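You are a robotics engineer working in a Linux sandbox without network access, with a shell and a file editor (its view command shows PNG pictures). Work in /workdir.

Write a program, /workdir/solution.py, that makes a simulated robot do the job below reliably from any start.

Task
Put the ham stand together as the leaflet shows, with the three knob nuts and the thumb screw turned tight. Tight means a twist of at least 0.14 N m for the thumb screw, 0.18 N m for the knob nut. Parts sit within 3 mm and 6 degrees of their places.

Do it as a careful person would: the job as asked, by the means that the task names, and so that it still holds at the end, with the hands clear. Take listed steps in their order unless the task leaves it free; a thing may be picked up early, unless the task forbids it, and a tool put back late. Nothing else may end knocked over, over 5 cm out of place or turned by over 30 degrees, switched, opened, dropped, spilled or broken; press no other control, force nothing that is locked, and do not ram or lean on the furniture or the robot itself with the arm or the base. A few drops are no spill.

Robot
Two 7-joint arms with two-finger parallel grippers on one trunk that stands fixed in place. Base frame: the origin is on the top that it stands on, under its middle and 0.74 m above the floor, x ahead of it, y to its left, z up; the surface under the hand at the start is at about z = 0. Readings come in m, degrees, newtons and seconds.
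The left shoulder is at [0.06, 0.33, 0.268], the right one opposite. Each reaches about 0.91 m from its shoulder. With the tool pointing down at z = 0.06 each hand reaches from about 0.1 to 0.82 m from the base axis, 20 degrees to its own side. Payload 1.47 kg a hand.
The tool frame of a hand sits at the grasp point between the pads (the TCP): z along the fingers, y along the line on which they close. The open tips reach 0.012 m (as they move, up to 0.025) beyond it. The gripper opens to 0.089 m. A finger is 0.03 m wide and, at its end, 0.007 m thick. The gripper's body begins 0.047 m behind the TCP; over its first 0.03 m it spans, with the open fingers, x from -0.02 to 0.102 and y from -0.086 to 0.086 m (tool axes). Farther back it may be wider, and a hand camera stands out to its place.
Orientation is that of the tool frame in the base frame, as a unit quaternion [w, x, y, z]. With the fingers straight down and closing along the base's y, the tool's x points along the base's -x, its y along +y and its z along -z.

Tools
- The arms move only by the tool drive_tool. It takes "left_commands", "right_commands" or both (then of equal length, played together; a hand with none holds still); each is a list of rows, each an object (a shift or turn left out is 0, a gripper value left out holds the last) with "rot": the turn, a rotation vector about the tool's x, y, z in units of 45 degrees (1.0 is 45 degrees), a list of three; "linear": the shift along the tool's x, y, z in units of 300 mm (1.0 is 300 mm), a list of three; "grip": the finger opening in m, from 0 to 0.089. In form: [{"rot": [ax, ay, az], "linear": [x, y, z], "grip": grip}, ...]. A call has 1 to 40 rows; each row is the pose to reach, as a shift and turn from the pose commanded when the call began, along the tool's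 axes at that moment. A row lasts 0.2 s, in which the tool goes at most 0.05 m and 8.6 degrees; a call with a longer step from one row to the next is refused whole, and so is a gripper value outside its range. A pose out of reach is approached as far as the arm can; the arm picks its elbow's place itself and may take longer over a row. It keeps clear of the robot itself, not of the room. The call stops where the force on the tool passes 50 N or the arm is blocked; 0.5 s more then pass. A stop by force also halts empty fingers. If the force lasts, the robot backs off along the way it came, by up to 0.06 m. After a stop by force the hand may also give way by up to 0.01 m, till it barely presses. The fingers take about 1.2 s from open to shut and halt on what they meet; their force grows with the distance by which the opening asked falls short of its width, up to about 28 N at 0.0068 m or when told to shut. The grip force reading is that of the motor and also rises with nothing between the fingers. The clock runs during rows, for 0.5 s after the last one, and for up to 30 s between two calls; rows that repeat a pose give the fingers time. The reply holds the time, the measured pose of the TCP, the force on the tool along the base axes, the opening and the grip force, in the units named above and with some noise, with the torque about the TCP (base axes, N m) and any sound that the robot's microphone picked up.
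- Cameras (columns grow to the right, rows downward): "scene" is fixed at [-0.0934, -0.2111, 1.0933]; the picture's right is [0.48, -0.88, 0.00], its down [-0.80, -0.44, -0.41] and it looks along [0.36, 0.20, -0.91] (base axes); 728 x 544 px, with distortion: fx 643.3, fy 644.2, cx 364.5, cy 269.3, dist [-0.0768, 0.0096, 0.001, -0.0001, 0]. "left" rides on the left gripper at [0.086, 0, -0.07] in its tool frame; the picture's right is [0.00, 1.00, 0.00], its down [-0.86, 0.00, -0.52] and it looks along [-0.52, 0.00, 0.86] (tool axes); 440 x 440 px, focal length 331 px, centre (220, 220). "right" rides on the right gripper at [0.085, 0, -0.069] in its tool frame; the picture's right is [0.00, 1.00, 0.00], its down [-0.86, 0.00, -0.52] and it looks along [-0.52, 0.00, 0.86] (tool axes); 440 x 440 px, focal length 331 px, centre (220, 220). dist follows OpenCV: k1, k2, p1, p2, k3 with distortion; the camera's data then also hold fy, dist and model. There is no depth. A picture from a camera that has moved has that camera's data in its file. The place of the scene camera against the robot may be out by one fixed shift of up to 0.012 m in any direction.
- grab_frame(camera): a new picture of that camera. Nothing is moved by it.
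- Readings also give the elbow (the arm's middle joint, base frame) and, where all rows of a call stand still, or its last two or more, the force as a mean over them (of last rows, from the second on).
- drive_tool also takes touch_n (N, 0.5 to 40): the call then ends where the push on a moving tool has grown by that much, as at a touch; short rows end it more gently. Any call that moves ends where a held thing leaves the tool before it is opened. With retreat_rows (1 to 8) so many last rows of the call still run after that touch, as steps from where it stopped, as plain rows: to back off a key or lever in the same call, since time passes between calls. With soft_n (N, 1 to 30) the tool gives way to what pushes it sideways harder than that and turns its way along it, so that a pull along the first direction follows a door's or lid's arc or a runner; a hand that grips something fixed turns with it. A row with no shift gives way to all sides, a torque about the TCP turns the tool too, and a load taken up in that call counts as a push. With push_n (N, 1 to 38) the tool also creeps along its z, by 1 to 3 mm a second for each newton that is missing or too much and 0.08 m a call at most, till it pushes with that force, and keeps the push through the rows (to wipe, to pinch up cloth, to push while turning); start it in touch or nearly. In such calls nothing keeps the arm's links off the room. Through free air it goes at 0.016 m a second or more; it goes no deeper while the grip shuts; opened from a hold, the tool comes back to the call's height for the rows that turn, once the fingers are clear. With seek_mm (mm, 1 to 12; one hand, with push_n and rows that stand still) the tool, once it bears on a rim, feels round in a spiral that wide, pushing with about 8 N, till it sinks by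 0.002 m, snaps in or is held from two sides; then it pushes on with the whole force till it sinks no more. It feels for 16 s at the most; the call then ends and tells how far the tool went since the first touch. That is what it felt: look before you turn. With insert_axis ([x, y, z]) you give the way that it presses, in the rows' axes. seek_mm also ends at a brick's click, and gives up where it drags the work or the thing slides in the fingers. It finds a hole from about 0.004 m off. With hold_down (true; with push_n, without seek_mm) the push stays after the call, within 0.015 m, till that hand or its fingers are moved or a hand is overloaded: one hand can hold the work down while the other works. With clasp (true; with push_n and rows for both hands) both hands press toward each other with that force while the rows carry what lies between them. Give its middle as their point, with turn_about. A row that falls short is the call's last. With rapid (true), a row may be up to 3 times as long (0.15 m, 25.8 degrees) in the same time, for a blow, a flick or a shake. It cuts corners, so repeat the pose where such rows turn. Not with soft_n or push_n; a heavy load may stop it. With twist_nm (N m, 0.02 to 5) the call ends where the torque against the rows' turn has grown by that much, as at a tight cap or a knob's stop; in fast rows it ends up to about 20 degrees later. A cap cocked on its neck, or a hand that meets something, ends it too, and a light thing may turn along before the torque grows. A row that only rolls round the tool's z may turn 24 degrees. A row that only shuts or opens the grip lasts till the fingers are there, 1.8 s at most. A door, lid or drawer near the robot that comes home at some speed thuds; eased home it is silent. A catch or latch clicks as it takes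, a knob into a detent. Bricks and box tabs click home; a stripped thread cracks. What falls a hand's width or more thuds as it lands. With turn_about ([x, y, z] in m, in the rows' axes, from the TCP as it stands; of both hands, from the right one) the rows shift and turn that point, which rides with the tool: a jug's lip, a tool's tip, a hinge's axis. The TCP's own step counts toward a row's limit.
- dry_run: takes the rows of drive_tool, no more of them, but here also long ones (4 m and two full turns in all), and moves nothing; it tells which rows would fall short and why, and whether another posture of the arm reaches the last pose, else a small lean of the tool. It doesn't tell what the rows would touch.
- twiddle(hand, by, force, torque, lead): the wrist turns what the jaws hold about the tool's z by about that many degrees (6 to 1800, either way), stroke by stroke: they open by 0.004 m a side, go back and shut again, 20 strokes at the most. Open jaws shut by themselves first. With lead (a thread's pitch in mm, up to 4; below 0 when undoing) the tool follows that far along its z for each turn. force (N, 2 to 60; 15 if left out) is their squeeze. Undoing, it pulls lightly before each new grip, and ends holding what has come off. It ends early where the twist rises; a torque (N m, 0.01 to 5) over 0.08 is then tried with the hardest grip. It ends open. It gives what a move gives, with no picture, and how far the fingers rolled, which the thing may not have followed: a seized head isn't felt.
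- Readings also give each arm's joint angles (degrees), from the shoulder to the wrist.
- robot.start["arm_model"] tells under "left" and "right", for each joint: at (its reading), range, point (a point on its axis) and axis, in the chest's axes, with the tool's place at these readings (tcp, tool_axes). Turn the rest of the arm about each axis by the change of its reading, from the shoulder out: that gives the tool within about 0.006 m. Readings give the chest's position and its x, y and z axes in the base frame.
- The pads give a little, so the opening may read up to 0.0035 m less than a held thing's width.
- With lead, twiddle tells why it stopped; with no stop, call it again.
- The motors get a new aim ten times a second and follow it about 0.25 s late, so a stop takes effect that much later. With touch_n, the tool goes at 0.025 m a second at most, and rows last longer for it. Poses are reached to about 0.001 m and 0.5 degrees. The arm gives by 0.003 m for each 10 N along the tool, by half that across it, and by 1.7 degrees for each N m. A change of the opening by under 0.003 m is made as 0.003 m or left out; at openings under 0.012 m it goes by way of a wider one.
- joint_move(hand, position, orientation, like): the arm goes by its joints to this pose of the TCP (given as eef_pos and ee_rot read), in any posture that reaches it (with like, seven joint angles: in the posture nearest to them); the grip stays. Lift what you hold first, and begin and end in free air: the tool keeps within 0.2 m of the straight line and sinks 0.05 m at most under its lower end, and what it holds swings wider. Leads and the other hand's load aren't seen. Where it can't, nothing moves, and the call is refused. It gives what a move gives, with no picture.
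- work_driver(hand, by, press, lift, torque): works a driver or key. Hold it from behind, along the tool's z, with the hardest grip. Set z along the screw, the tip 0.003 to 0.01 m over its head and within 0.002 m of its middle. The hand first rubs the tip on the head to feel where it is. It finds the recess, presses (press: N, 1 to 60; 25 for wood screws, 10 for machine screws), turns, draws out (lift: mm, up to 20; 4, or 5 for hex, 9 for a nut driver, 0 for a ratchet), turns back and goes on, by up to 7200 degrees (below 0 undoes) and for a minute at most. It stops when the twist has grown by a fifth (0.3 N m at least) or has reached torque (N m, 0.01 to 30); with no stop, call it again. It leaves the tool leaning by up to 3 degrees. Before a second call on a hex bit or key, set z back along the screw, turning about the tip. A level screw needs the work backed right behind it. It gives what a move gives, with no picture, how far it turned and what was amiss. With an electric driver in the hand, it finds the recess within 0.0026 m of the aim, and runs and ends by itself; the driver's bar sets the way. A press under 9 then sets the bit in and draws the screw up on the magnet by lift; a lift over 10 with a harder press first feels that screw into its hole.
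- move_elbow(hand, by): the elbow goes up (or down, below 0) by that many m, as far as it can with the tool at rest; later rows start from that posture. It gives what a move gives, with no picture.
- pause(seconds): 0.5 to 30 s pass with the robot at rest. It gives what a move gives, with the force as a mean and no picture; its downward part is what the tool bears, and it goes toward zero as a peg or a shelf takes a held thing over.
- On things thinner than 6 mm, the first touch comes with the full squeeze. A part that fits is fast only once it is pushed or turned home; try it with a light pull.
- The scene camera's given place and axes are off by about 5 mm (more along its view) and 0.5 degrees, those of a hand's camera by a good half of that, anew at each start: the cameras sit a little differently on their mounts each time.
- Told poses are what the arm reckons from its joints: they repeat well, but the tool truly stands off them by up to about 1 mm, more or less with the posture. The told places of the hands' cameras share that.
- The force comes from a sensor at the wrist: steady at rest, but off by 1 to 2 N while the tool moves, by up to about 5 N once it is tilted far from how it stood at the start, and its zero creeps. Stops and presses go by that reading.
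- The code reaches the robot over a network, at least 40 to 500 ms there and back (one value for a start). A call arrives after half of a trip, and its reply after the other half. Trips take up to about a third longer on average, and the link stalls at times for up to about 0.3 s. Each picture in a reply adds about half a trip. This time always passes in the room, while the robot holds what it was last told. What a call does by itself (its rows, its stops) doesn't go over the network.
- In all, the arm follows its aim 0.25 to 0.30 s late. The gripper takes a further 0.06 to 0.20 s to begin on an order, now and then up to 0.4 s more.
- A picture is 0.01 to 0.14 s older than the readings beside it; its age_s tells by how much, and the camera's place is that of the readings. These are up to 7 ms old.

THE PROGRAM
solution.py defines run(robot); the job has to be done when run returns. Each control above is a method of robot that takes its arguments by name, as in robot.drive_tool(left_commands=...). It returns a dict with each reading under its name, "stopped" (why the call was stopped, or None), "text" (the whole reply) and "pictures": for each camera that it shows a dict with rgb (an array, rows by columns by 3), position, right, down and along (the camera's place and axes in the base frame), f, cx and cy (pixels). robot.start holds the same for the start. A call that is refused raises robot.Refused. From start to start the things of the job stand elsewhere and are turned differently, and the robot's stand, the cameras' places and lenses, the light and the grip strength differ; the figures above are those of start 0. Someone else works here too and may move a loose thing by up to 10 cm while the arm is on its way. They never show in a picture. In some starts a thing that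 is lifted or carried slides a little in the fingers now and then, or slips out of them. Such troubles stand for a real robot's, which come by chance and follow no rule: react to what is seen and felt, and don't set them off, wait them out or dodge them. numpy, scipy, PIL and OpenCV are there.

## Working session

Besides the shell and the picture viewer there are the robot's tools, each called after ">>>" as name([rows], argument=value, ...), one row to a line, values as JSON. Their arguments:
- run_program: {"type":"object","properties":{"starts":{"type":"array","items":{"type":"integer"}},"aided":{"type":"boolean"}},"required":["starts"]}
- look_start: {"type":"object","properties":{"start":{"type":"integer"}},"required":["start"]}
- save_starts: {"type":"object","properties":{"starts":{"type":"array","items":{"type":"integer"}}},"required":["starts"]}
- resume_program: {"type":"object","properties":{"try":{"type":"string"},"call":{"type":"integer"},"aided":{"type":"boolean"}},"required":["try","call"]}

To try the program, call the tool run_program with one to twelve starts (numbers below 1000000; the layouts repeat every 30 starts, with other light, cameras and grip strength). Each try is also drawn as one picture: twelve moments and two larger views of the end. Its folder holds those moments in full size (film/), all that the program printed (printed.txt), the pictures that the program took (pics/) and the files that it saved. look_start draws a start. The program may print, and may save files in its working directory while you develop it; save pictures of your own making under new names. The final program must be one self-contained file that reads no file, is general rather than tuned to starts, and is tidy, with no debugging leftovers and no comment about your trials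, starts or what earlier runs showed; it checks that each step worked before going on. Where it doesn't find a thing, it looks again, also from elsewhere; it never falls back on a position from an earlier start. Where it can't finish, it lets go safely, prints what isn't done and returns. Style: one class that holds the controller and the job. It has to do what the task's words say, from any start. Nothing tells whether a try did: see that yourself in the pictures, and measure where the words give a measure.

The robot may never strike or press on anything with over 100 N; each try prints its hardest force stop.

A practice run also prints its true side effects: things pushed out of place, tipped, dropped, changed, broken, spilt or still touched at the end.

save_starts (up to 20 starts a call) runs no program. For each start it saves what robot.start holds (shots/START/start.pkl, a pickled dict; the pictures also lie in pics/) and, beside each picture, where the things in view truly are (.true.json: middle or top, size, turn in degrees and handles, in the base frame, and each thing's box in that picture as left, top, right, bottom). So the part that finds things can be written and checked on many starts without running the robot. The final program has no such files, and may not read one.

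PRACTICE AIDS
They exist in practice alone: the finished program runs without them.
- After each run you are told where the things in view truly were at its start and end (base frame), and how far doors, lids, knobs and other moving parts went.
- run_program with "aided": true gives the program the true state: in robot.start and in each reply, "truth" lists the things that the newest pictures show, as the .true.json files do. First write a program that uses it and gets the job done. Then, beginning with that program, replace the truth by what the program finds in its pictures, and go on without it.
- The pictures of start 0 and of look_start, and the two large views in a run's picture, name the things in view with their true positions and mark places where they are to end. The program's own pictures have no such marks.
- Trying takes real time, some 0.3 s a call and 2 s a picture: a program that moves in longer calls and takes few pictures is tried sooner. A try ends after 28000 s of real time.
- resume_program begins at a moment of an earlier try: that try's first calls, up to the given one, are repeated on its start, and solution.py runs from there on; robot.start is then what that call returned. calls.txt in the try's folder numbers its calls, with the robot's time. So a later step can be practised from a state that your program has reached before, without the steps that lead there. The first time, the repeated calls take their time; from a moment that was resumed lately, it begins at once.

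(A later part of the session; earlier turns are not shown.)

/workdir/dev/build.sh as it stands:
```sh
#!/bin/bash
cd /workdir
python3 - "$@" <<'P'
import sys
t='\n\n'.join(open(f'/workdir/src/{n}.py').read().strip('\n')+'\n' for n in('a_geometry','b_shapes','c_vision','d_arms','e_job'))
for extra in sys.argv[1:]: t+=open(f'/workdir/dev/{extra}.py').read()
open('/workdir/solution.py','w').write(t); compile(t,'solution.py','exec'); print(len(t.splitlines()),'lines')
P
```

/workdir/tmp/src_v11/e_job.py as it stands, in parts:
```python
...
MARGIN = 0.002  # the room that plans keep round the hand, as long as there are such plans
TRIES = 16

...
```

View /workdir/runs/032_start388/film.png

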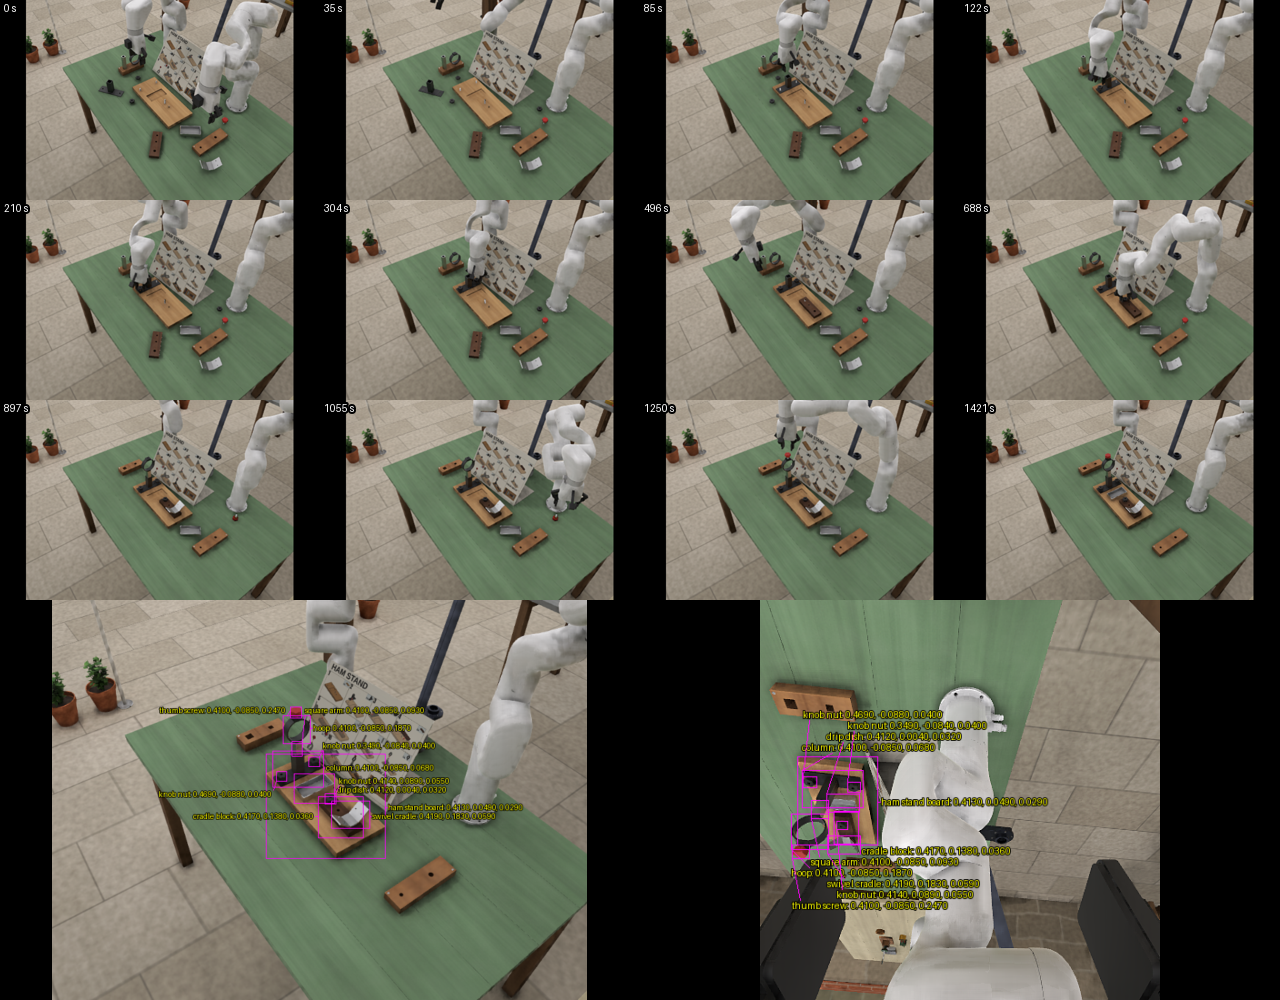

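```bash
cd /workdir; ls dev; ls runs/032_start388 runs/032_start388/film; ls runs/032_start388/pics | wc -l; ls runs/032_start388/pics | tail -130 | grep png | tr '\n' ' '; echo; head -c 600 runs/032_start388/calls.txt; echo; cat dev/sm.py; cat dev/fv.py; cat dev/ff.sh
```

```text
a1.py
a2.py
awkward.py
base.py
build.sh
c1.py
c2.py
c3.py
c4.py
c5.py
c6.py
cal.py
cn.py
cov.py
cov.sh
data.py
debug.py
dr.py
dr10.py
dr11.py
dr12.py
dr13.py
dr2.py
dr3.py
dr4.py
dr5.py
dr6.py
dr7.py
dr8.py
dr9.py
e1.py
e2.py
e3.py
e4.py
e5.py
e6.py
e7.py
ed.py
fake.py
far.py
ff.sh
fv.py
g1.py
k1.py
kin.py
kn.py
kn2.py
lm.py
lm2.py
lm3.py
loosen.py
m1.py
m2.py
m3.py
map.py
meas.py
mv.py
ov.py
p1.py
p2.py
p3.py
q1.py
q2.py
r1.py
r2.py
sheet.py
sl.py
sm.py
stress.py
sv.py
sv2.py
t1.py
t2.py
t3.py
t4.py
t5.py
touches.py
v1.py
v2.py
v3.py
v4.py
v5.py
v6.py
v7.py
x1.py
x2.py
runs/032_start388:
calls.txt
film
film.png
pics
printed.txt
solution.py

runs/032_start388/film:
00_0s.png
01_35s.png
02_85s.png
03_122s.png
04_210s.png
05_304s.png
06_496s.png
07_688s.png
08_897s.png
09_1055s.png
10_1250s.png
11_1421s.png
254
374_right.png 381_right.png 384_right.png 387_right.png 389_right.png 398_right.png 400_right.png 407_right.png 410_right.png 412_right.png 414_right.png 418_right.png 427_left.png 429_left.png 432_left.png 434_left.png 439_left.png 441_left.png 445_left.png 449_left.png 451_left.png 456_left.png 458_left.png 461_left.png 465_left.png 467_left.png 472_left.png 474_left.png 477_left.png 479_left.png 481_left.png 486_left.png 488_left.png 492_left.png 495_left.png 497_left.png 502_left.png 504_left.png 507_left.png 510_left.png 513_left.png 518_left.png 520_left.png 523_left.png 530_left.png 532_left.png 535_left.png 539_left.png 541_left.png 548_left.png 554_left.png 556_left.png 564_left.png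 566_left.png 573_left.png 576_left.png 611_left.png 613_left.png 616_left.png 619_left.png 621_left.png 627_left.png 629_left.png 636_left.png 639_left.png 
1 3.6 s joint_move
2 6.2 s drive_tool
3 8.4 s joint_move
4 12.3 s joint_move
5 14.5 s drive_tool
6 14.6 s grab_frame
7 16.9 s drive_tool
8 17.0 s grab_frame
9 19.4 s drive_tool
10 19.5 s grab_frame
11 21.7 s drive_tool
12 21.8 s grab_frame
13 24.4 s drive_tool
14 26.5 s joint_move
15 28.4 s joint_move
16 30.2 s joint_move
17 32.8 s drive_tool
18 32.9 s grab_frame
19 35.1 s drive_tool
20 35.2 s grab_frame
21 37.5 s drive_tool
22 39.5 s joint_move
23 39.6 s grab_frame
24 41.8 s drive_tool
25 41.9 s grab_frame
26 61.2 s drive_tool
27 61.4 s grab_frame
28 63.0 s drive_tool
29 63.0 s grab_frame
30 
# compact summary of a try: no stroke lines
import sys,re
for d in sys.argv[2:]:
    pat=sys.argv[1]; on=False; print('#####',d)
    for l in open(f'/workdir/runs/{d}/dbg.txt'):
        l=l.rstrip()
        if l.startswith('== STEP'): on=bool(re.search(pat,l))
        if not on or re.match(r'\d+ pic',l) or re.search('strokes|tighten',l): continue
        l=re.sub(r'stopped in row (\d+) \(\w+ hand\): ',r'STOP\1 ',l).replace('the force on the tool changed by as much as was asked','touch')
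        l=re.sub(r"; the commanded pose.*?(\{|$)",r' \1',l); l=re.sub(r"\{'stops so far.*",'',l); l=re.sub(r"\{'\w+ hand out of reach, approached as far as the arm can': ",'SHORT ',l)
        l=re.sub(r' T \[.*?\]','',l).replace(', ',' ').replace('drive ','').replace("'",'')
        print(l[:250])
# view logged fits: fv.py out-cols crop k  try:fit[:which] ...
exec(open('/workdir/dev/data.py').read()); src('a_geometry','b_shapes','c_vision','d_arms','e_job')
@functools.lru_cache(None)
def logged(t):
    d=glob.glob(f'/workdir/runs/*{t}')[-1] if not t[0]=='0' else f'/workdir/runs/{t}'
    return (d,)+pickle.load(open(d+'/fits.pkl','rb'))
@functools.lru_cache(None)
def picfile(d):
    N=[int(l.split()[0]) for l in open(d+'/dbg.txt') if l.split()[1:2]==['pic']]; P=sorted([p for p in glob.glob(d+'/pics/*.png') if '/000_' not in p],key=lambda p:int(os.path.basename(p).split('_')[0]))
    return dict(zip(N,P[-len(N):]))
def load_view(t,n):
    d,V,F=logged(t); g=V[n]; rgb=cv2.imread(picfile(d)[n])[:,:,::-1].copy()
    return Record(n=n,rgb=rgb,light=cv2.GaussianBlur((rgb.astype(np.float32)/255)**2.2,(0,0),.6),colours=None,camera=Record(error=g['error'],table=g['table']),told=g['told'],tool=g['tool'],focal=g['focal'],centre=g['centre'],width=g['width'],
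        riders=[Record(shape=finger_shape(round(g['width'],4)),pose=g['tool'])]+[thing_at(k,p) for k,p in g['held']])
def load_fit(t,i):
    f=Record(**logged(t)[2][i]); f.V=[load_view(t,n) for n in f.views]; f.things=[thing_at(k,p) for k,p in f.others]; f.thing=thing_at(f.kind,f.prior)
    if f.pivot is not None: f.V[0].riders[1]=f.thing
    return f
def show(f,pose,crop,k,extra=(),at=None):
    v=f.V[-1]; t=thing_at(f.kind,f.prior if pose is None else pose); keep=v.riders
    if f.pivot is not None: v.riders=v.riders[:1]
    im=overlay(v,[] if pose is None else [t,*extra],k,(moved(t.pose,t.shape.middle) if at is None else at,crop)); v.riders=keep; return im
if __name__=='__main__':
    cols,crop,k=map(int,sys.argv[1:4]); ims=[]
    for a in sys.argv[4:]:
        t,i,w=a.split(':'); f=load_fit(t,int(i))
        for c in w:
            im=show(f,{'p':f.prior,'n':f.near,'f':f.far,'r':None}[c],crop,k).copy(); cv2.putText(im,f'{t[4:]}:{i}{c}',(4,14),0,.45,(0,255,255)); ims.append(im)
    tile(ims,cols)
#!/bin/bash
cd /workdir; export OMP_NUM_THREADS=1 OPENBLAS_NUM_THREADS=1
timeout 570 python3 dev/fake.py "list(${1:-range(30)})[::2]" > tmp/f0.txt 2>&1 &
timeout 570 python3 dev/fake.py "list(${1:-range(30)})[1::2]" > tmp/f1.txt 2>&1; wait
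cat tmp/f0.txt tmp/f1.txt | grep -v "put together\|tightened" | uniq -c | sed 's/^ *1 //; s/[a-z]*:[lr]0\(w[0-9]*\)\?>0\(\/[lr]\(158\|75\|68\)\)\? *//g' | cut -c1-200
```

```bash
cd /workdir; cat > tmp/sheet2.py <<'E'
import sys,cv2,glob,os,numpy as np
d=sys.argv[1]; lo,hi=int(sys.argv[2]),int(sys.argv[3]); cols=int(sys.argv[4]); s=int(sys.argv[5])
P=sorted([p for p in glob.glob(f'/workdir/runs/{d}/pics/*.png') if lo<=int(os.path.basename(p).split('_')[0])<=hi],key=lambda p:int(os.path.basename(p).split('_')[0]))
ims=[]
for p in P:
    im=cv2.resize(cv2.imread(p),(s,s),interpolation=cv2.INTER_AREA); cv2.putText(im,os.path.basename(p)[:-4],(4,14),0,.5,(0,255,255)); ims.append(im)
while len(ims)%cols: ims.append(np.zeros_like(ims[0]))
cv2.imwrite('/workdir/tmp/sheet2.png',np.vstack([np.hstack(ims[i:i+cols]) for i in range(0,len(ims),cols)]))
E
python3 tmp/sheet2.py 032_start388 425 566 7 250; cat runs/032_start388/pics/439_left.json; cat dev/debug.py
```

```text
{"position": [0.3227, 0.5453, 0.2824], "right": [0.6416, -0.7671, -0.0065], "down": [-0.6538, -0.5512, 0.5183], "along": [-0.4012, -0.3282, -0.8551], "f": 331.1, "cx": 220.0, "cy": 220.0, "age_s": 0.029}

# ===== development logging =====
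import pickle, time, traceback, sys
KINDS={'ham stand board':'board','column':'column','square arm':'arm','hoop':'hoop','cradle block':'block','swivel cradle':'cradle','drip dish':'dish','knob nut':'nut','thumb screw':'screw','leaflet':'leaflet'}
class Spy:
    def __init__(s,r): s._r=r; s.start=r.start; s.Refused=r.Refused; s.n=0; s.f=open('dbg.txt','w'); s.truth=[]; s.tw=[]; s.t0=time.time()
    def say(s,*a): print(*a,file=s.f,flush=True)
    def __getattr__(s,name):
        f=getattr(s._r,name)
        def g(**kw):
            s.n+=1
            try: o=f(**kw)
            except s.Refused as e: s.say(s.n,name,'REFUSED',e); raise
            if name=='grab_frame': s.truth=o.get('truth') or []; s.say(s.n,'pic',kw['camera']); return o
            h=s.job.hand; who=[]; fr=sys._getframe()
            while fr:
                if fr.f_code.co_name in('feel','fingers','travel','move','park','strokes','tighten','straighten','vantage','set_in','grasp','release','put_down','make_room','screw_down','pick') and fr.f_code.co_name not in who: who.append(fr.f_code.co_name)
                fr=fr.f_back
            s.tw.append(o[h+'_torque'][2])
            if o['time_s']>CAP: raise TimeoutError('time cap')
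            rows=kw.get(h+'_commands',[]); opt={k:(v if not isinstance(v,float) else round(v,2)) for k,v in kw.items() if k in('touch_n','push_n','seek_mm','twist_nm','soft_n')}
            extra={k:v for k,v in o.items() if not k.startswith(('left_','right_','chest','text','truth','pic','stopped','time_s')) and 'joints allow' not in k}
            s.say(s.n,f"{o['time_s']:.0f}s",name[:5],'<'.join(who[:2]),h[0],len(rows),opt or '',np.round(np.array(o[h+'_eef_pos'])*1000,1).tolist(),'y%.1f'%heading(Rotation.from_quat(np.roll(o[h+'_ee_rot'],-1)).as_matrix()),'F',o.get(h+'_mean force',o[h+'_contact_force']),'T',o[h+'_torque'],'w',o[h+'_width'],o[h+'_gripper_force'],'j',[round(a) for a in o[h+'_joint angles'][1:4]],(o['stopped'] or '').replace('; the commanded pose is now the measured one',''),extra or '')
            return o
        return g
class Debug(HamStand):
    def __init__(s,r):
        super().__init__(Spy(r)); s.robot.job=s; s.say=s.robot.say; s.fits=[]; s.views={}
    def look(s):
        v=super().look(); v.n=s.robot.n; v.truth=s.robot.truth
        s.views[v.n]=dict(hand=s.hand,told=v.told,tool=v.tool,focal=v.focal,centre=v.centre,error=v.camera.error,table=getattr(v.camera,'table',None),width=v.width,held=[(r.kind,r.pose) for r in v.riders[1:]],truth=v.truth)
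        return v
    def find(s,thing):
        rec=dict(kind=thing.kind,prior=thing.pose,first=s.robot.n,others=[(t.kind,t.pose) for t in s.things(thing)],outline=s.outline,find=True); s.fits.append(rec); s.say('-- find',len(s.fits)-1,thing.kind,np.round(thing.pose[:3,3]*1000).tolist())
        try: super().find(thing)
        finally: rec['last']=s.robot.n
        rec['pose']=thing.pose; s.robot.truth=[t for n,v in s.views.items() if n>rec['first'] for t in v['truth']]
        s.say('   found',not thing.lost,np.round(moved(thing.pose,thing.shape.middle)*1000).tolist(),s.err(thing.kind,thing.pose))
    def err(s,kind,pose):
        sh=SHAPES[kind]; p=moved(pose,sh.corners); c=moved(pose,sh.middle)
        T=[t for t in s.robot.truth if KINDS.get(t['name'])==kind]
        if not T: return ''
        t=min(T,key=lambda t:math.dist(t['centre'],c)); m=360/sh.turns
        return 'err %s yaw%.0f tilt %.0f/%s'%(np.round((c-t['centre'])*1000,1).tolist(),(heading(pose)-t['yaw']+m/2)%m-m/2,math.degrees(math.acos(np.clip(pose[2,2],-1,1))),t['tilt'])
    def sighted(s,thing,views,unsure,wider,pivot=None,doubt=.6):
        fs=[fitted(thing,views,s.things(),one,pivot) for one in(unsure,wider)]
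        pose=super().sighted(thing,views,unsure,wider,pivot,doubt)
        d=lambda p:'%s %.1fd'%(np.round((moved(p,thing.shape.middle)-moved(thing.pose,thing.shape.middle))*1000,1).tolist(),apart(p,thing.pose)[1])
        s.say('   fit',len(s.fits),thing.kind,'held' if pivot is not None else '','%.2f/%.2f L%.0f'%(fs[0].support,fs[1].support,fs[0].length),*(['NONE'] if pose is None else [d(pose),s.err(thing.kind,pose)]))
        for v in views: s.views[v.n].update(error=v.camera.error,table=v.camera.table,held=[(r.kind,r.pose) for r in v.riders[1:]])
        s.fits.append(dict(kind=thing.kind,prior=thing.pose,pose=pose,views=[v.n for v in views],others=[(t.kind,t.pose) for t in s.things(thing)],unsure=unsure,wider=wider,pivot=pivot,truth=s.robot.truth,near=fs[0].pose,far=fs[1].pose))
        return pose
    def take_stock(s,views):
        t=time.process_time(); ok=super().take_stock(views); s.robot.truth=[t for v in views for t in v.truth]
        s.say('STOCK',ok,'cpu %.1f'%(time.process_time()-t))
        for t in s.things()[3:]: s.say('   ',t.kind,np.round(t.pose[:3,3]*1000,1).tolist(),'%.0f'%heading(t.pose),'%.2f'%getattr(t,'support',0),s.err(t.kind,t.pose))
        return ok
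    def advance(s,step):
        s.say('== STEP',step.name,'after call',s.robot.n)
        try: return super().advance(step)
        except RuntimeError as e: s.say('!! TROUBLE',e); raise
        finally: pickle.dump((s.views,s.fits),open('fits.pkl','wb'))
    def mount(s,step):
        if s.mounted and step.on not in s.mounted: return True
        ok=super().mount(step)
        if not ok:
            s.say('!!!! FAILED',step.name); print('FAILED',step.name)
            if s.held: s.put_back()
        return True
    def grasp(s,part,plan):
        s.say('-- grasp',part.kind,plan.hand,'lean %.0f > %.0f'%(lean(part.pose@plan.grip.pose),lean(plan.pose@plan.grip.pose)),'w',plan.grip.width); super().grasp(part,plan)
    def above(s,step,part=None):
        if part: return super().above(step,part)
        a=super().above(step); off=inverse(s.seat(step))@s.held.pose
        if getattr(s,'_n',0)!=s.robot.n: s._n=s.robot.n; s.say('   above',np.round(off[:3,3]*1000,1).tolist())
        return a
    def sits(s,step,views,slack):
        m=super().sits(step,views,slack); off=inverse(s.seat(step))@s.mounted[step.name].pose; s.say('   misfit',step.name,np.round(off[:3,3]*1000,1).tolist(),'%.1f'%heading(off),m); return m
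    def tighten(s,*a):
        s.robot.tw=[]; r=super().tighten(*a); s.say('   TW',r,s.robot.tw[3:]); return r
    def straighten(s,b):
        r=super().straighten(b); s.say('   STRAIGHT',r,'%.1f'%heading(inverse(s.mounted['board'].pose)@b.pose)); return r
_new_view=new_view
def new_view(picture,camera,position,width):
    v=_new_view(picture,camera,position,width); v.width=width; return v
def run(robot):
    job=Debug(robot)
    try: job.work()
    except Exception: job.say(traceback.format_exc()); print(traceback.format_exc()[-600:])
    job.say('END',job.state['time_s'],'wall',round(time.time()-job.robot.t0))
TRIES=8; CAP=1550
```

View /workdir/tmp/sheet2.png

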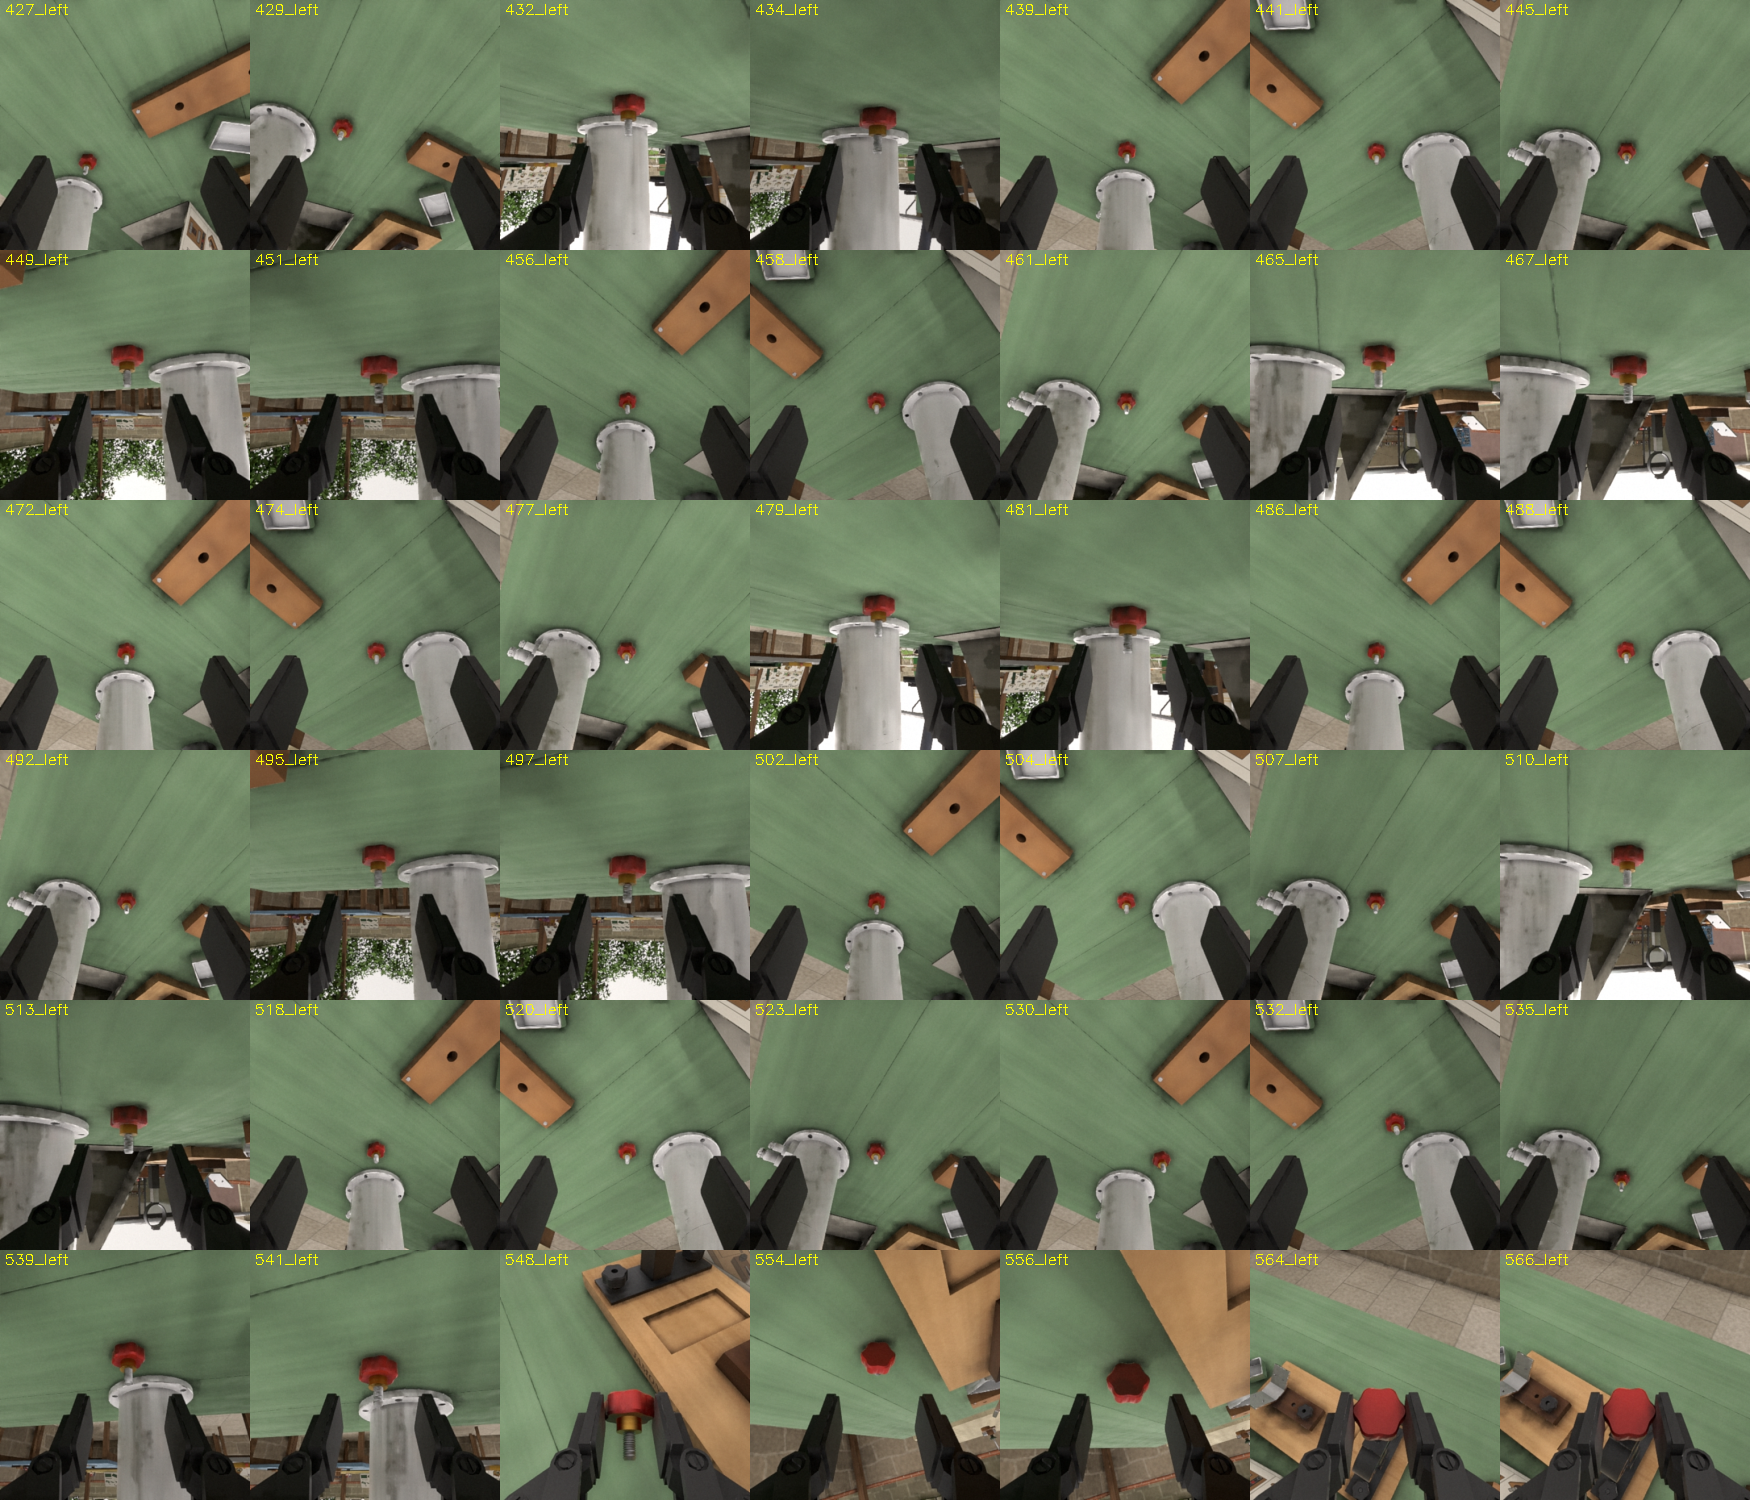

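```bash
cd /workdir; ls runs/032_start386/pics | grep png | sort -n | tail -32 | tr '\n' ' '; python3 tmp/sheet2.py 032_start386 505 700 6 290
```

```text
431_left.png 433_left.png 476_left.png 478_left.png 481_left.png 484_left.png 486_left.png 496_left.png 498_left.png 505_left.png 507_left.png 510_left.png 513_left.png 515_left.png 521_left.png 524_left.png 526_left.png 529_left.png 532_left.png 534_left.png 539_left.png 543_left.png 548_left.png 551_left.png 553_left.png 556_left.png 558_left.png 560_left.png 569_left.png 571_left.png 578_left.png 580_left.png 
```

View /workdir/tmp/sheet2.png

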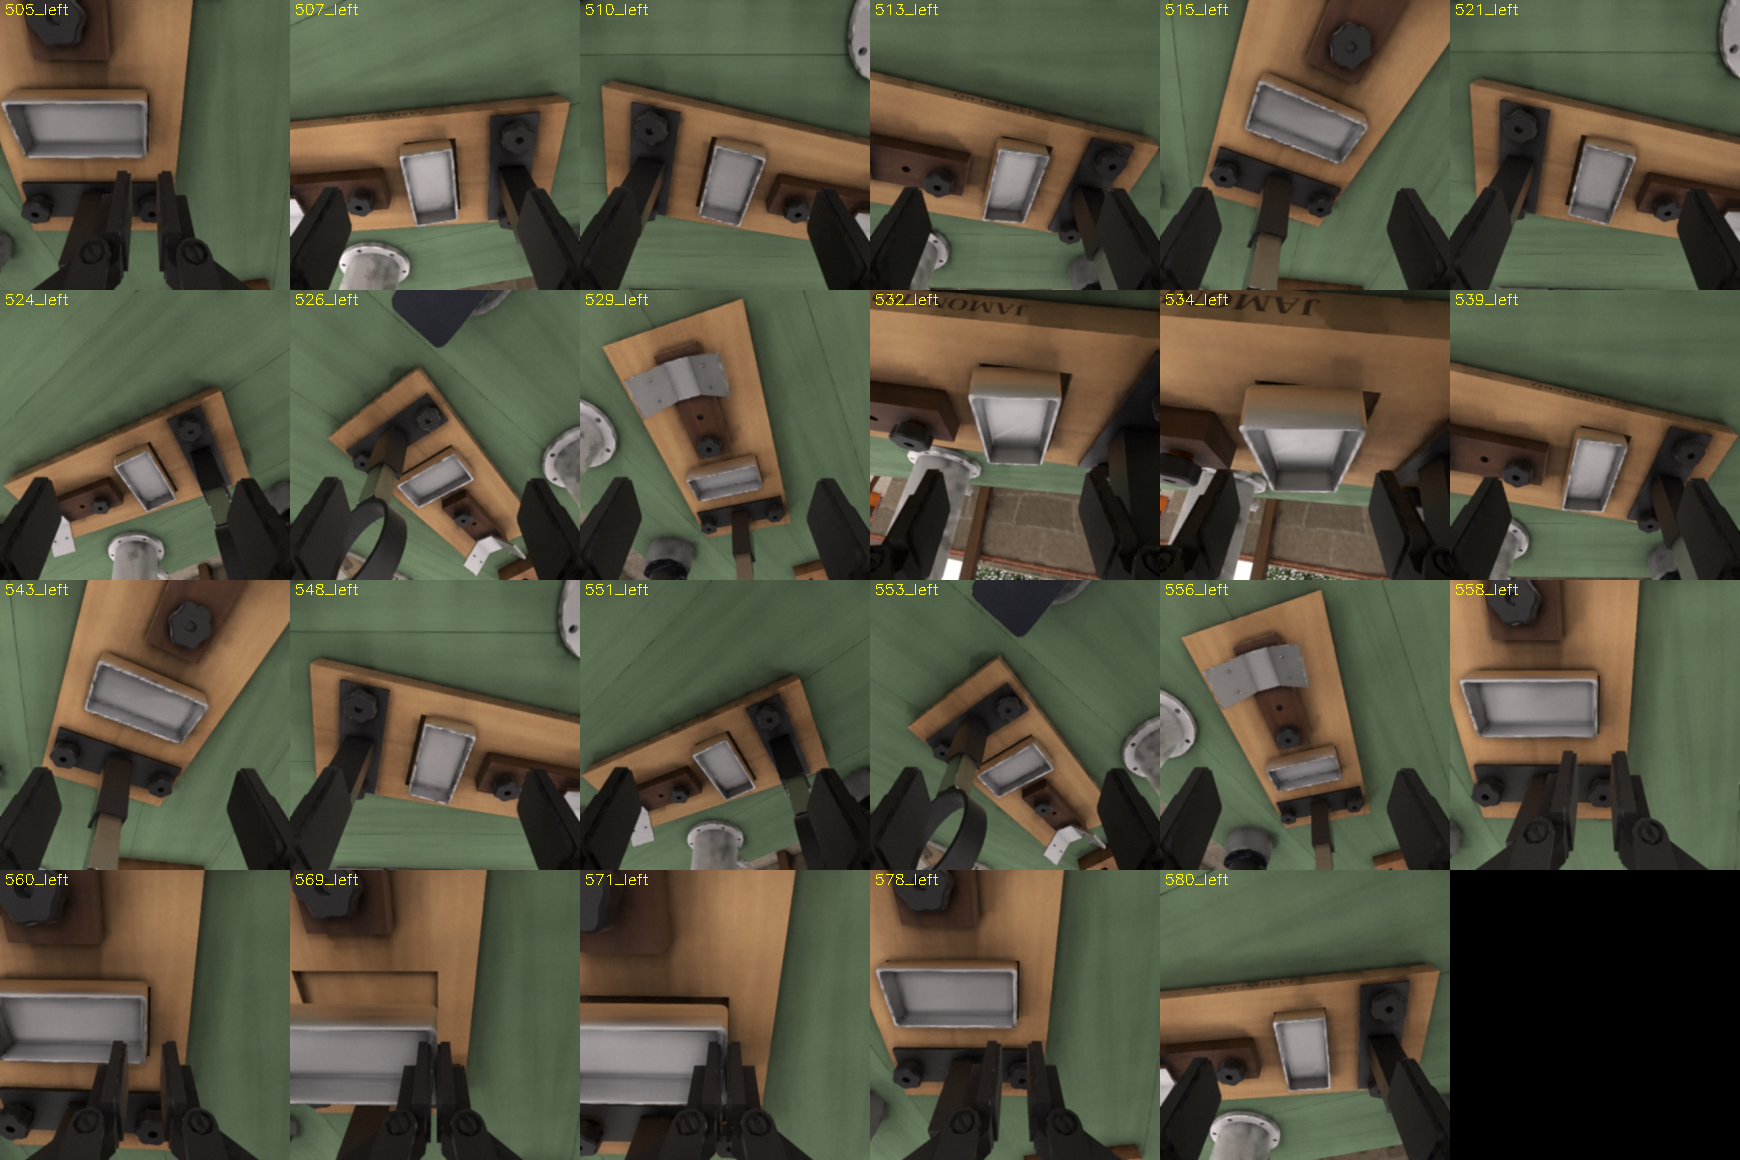

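```bash
cd /workdir; sed -i 's/^TRIES = 16$/TRIES = 24/' src/e_job.py; dev/build.sh; diff solution.py runs/032_start388/solution.py; rm -rf tmp/src_v12; cp -r src tmp/src_v12
```

```text
1795 lines
962c962
< TRIES = 24
---
> TRIES = 16
```

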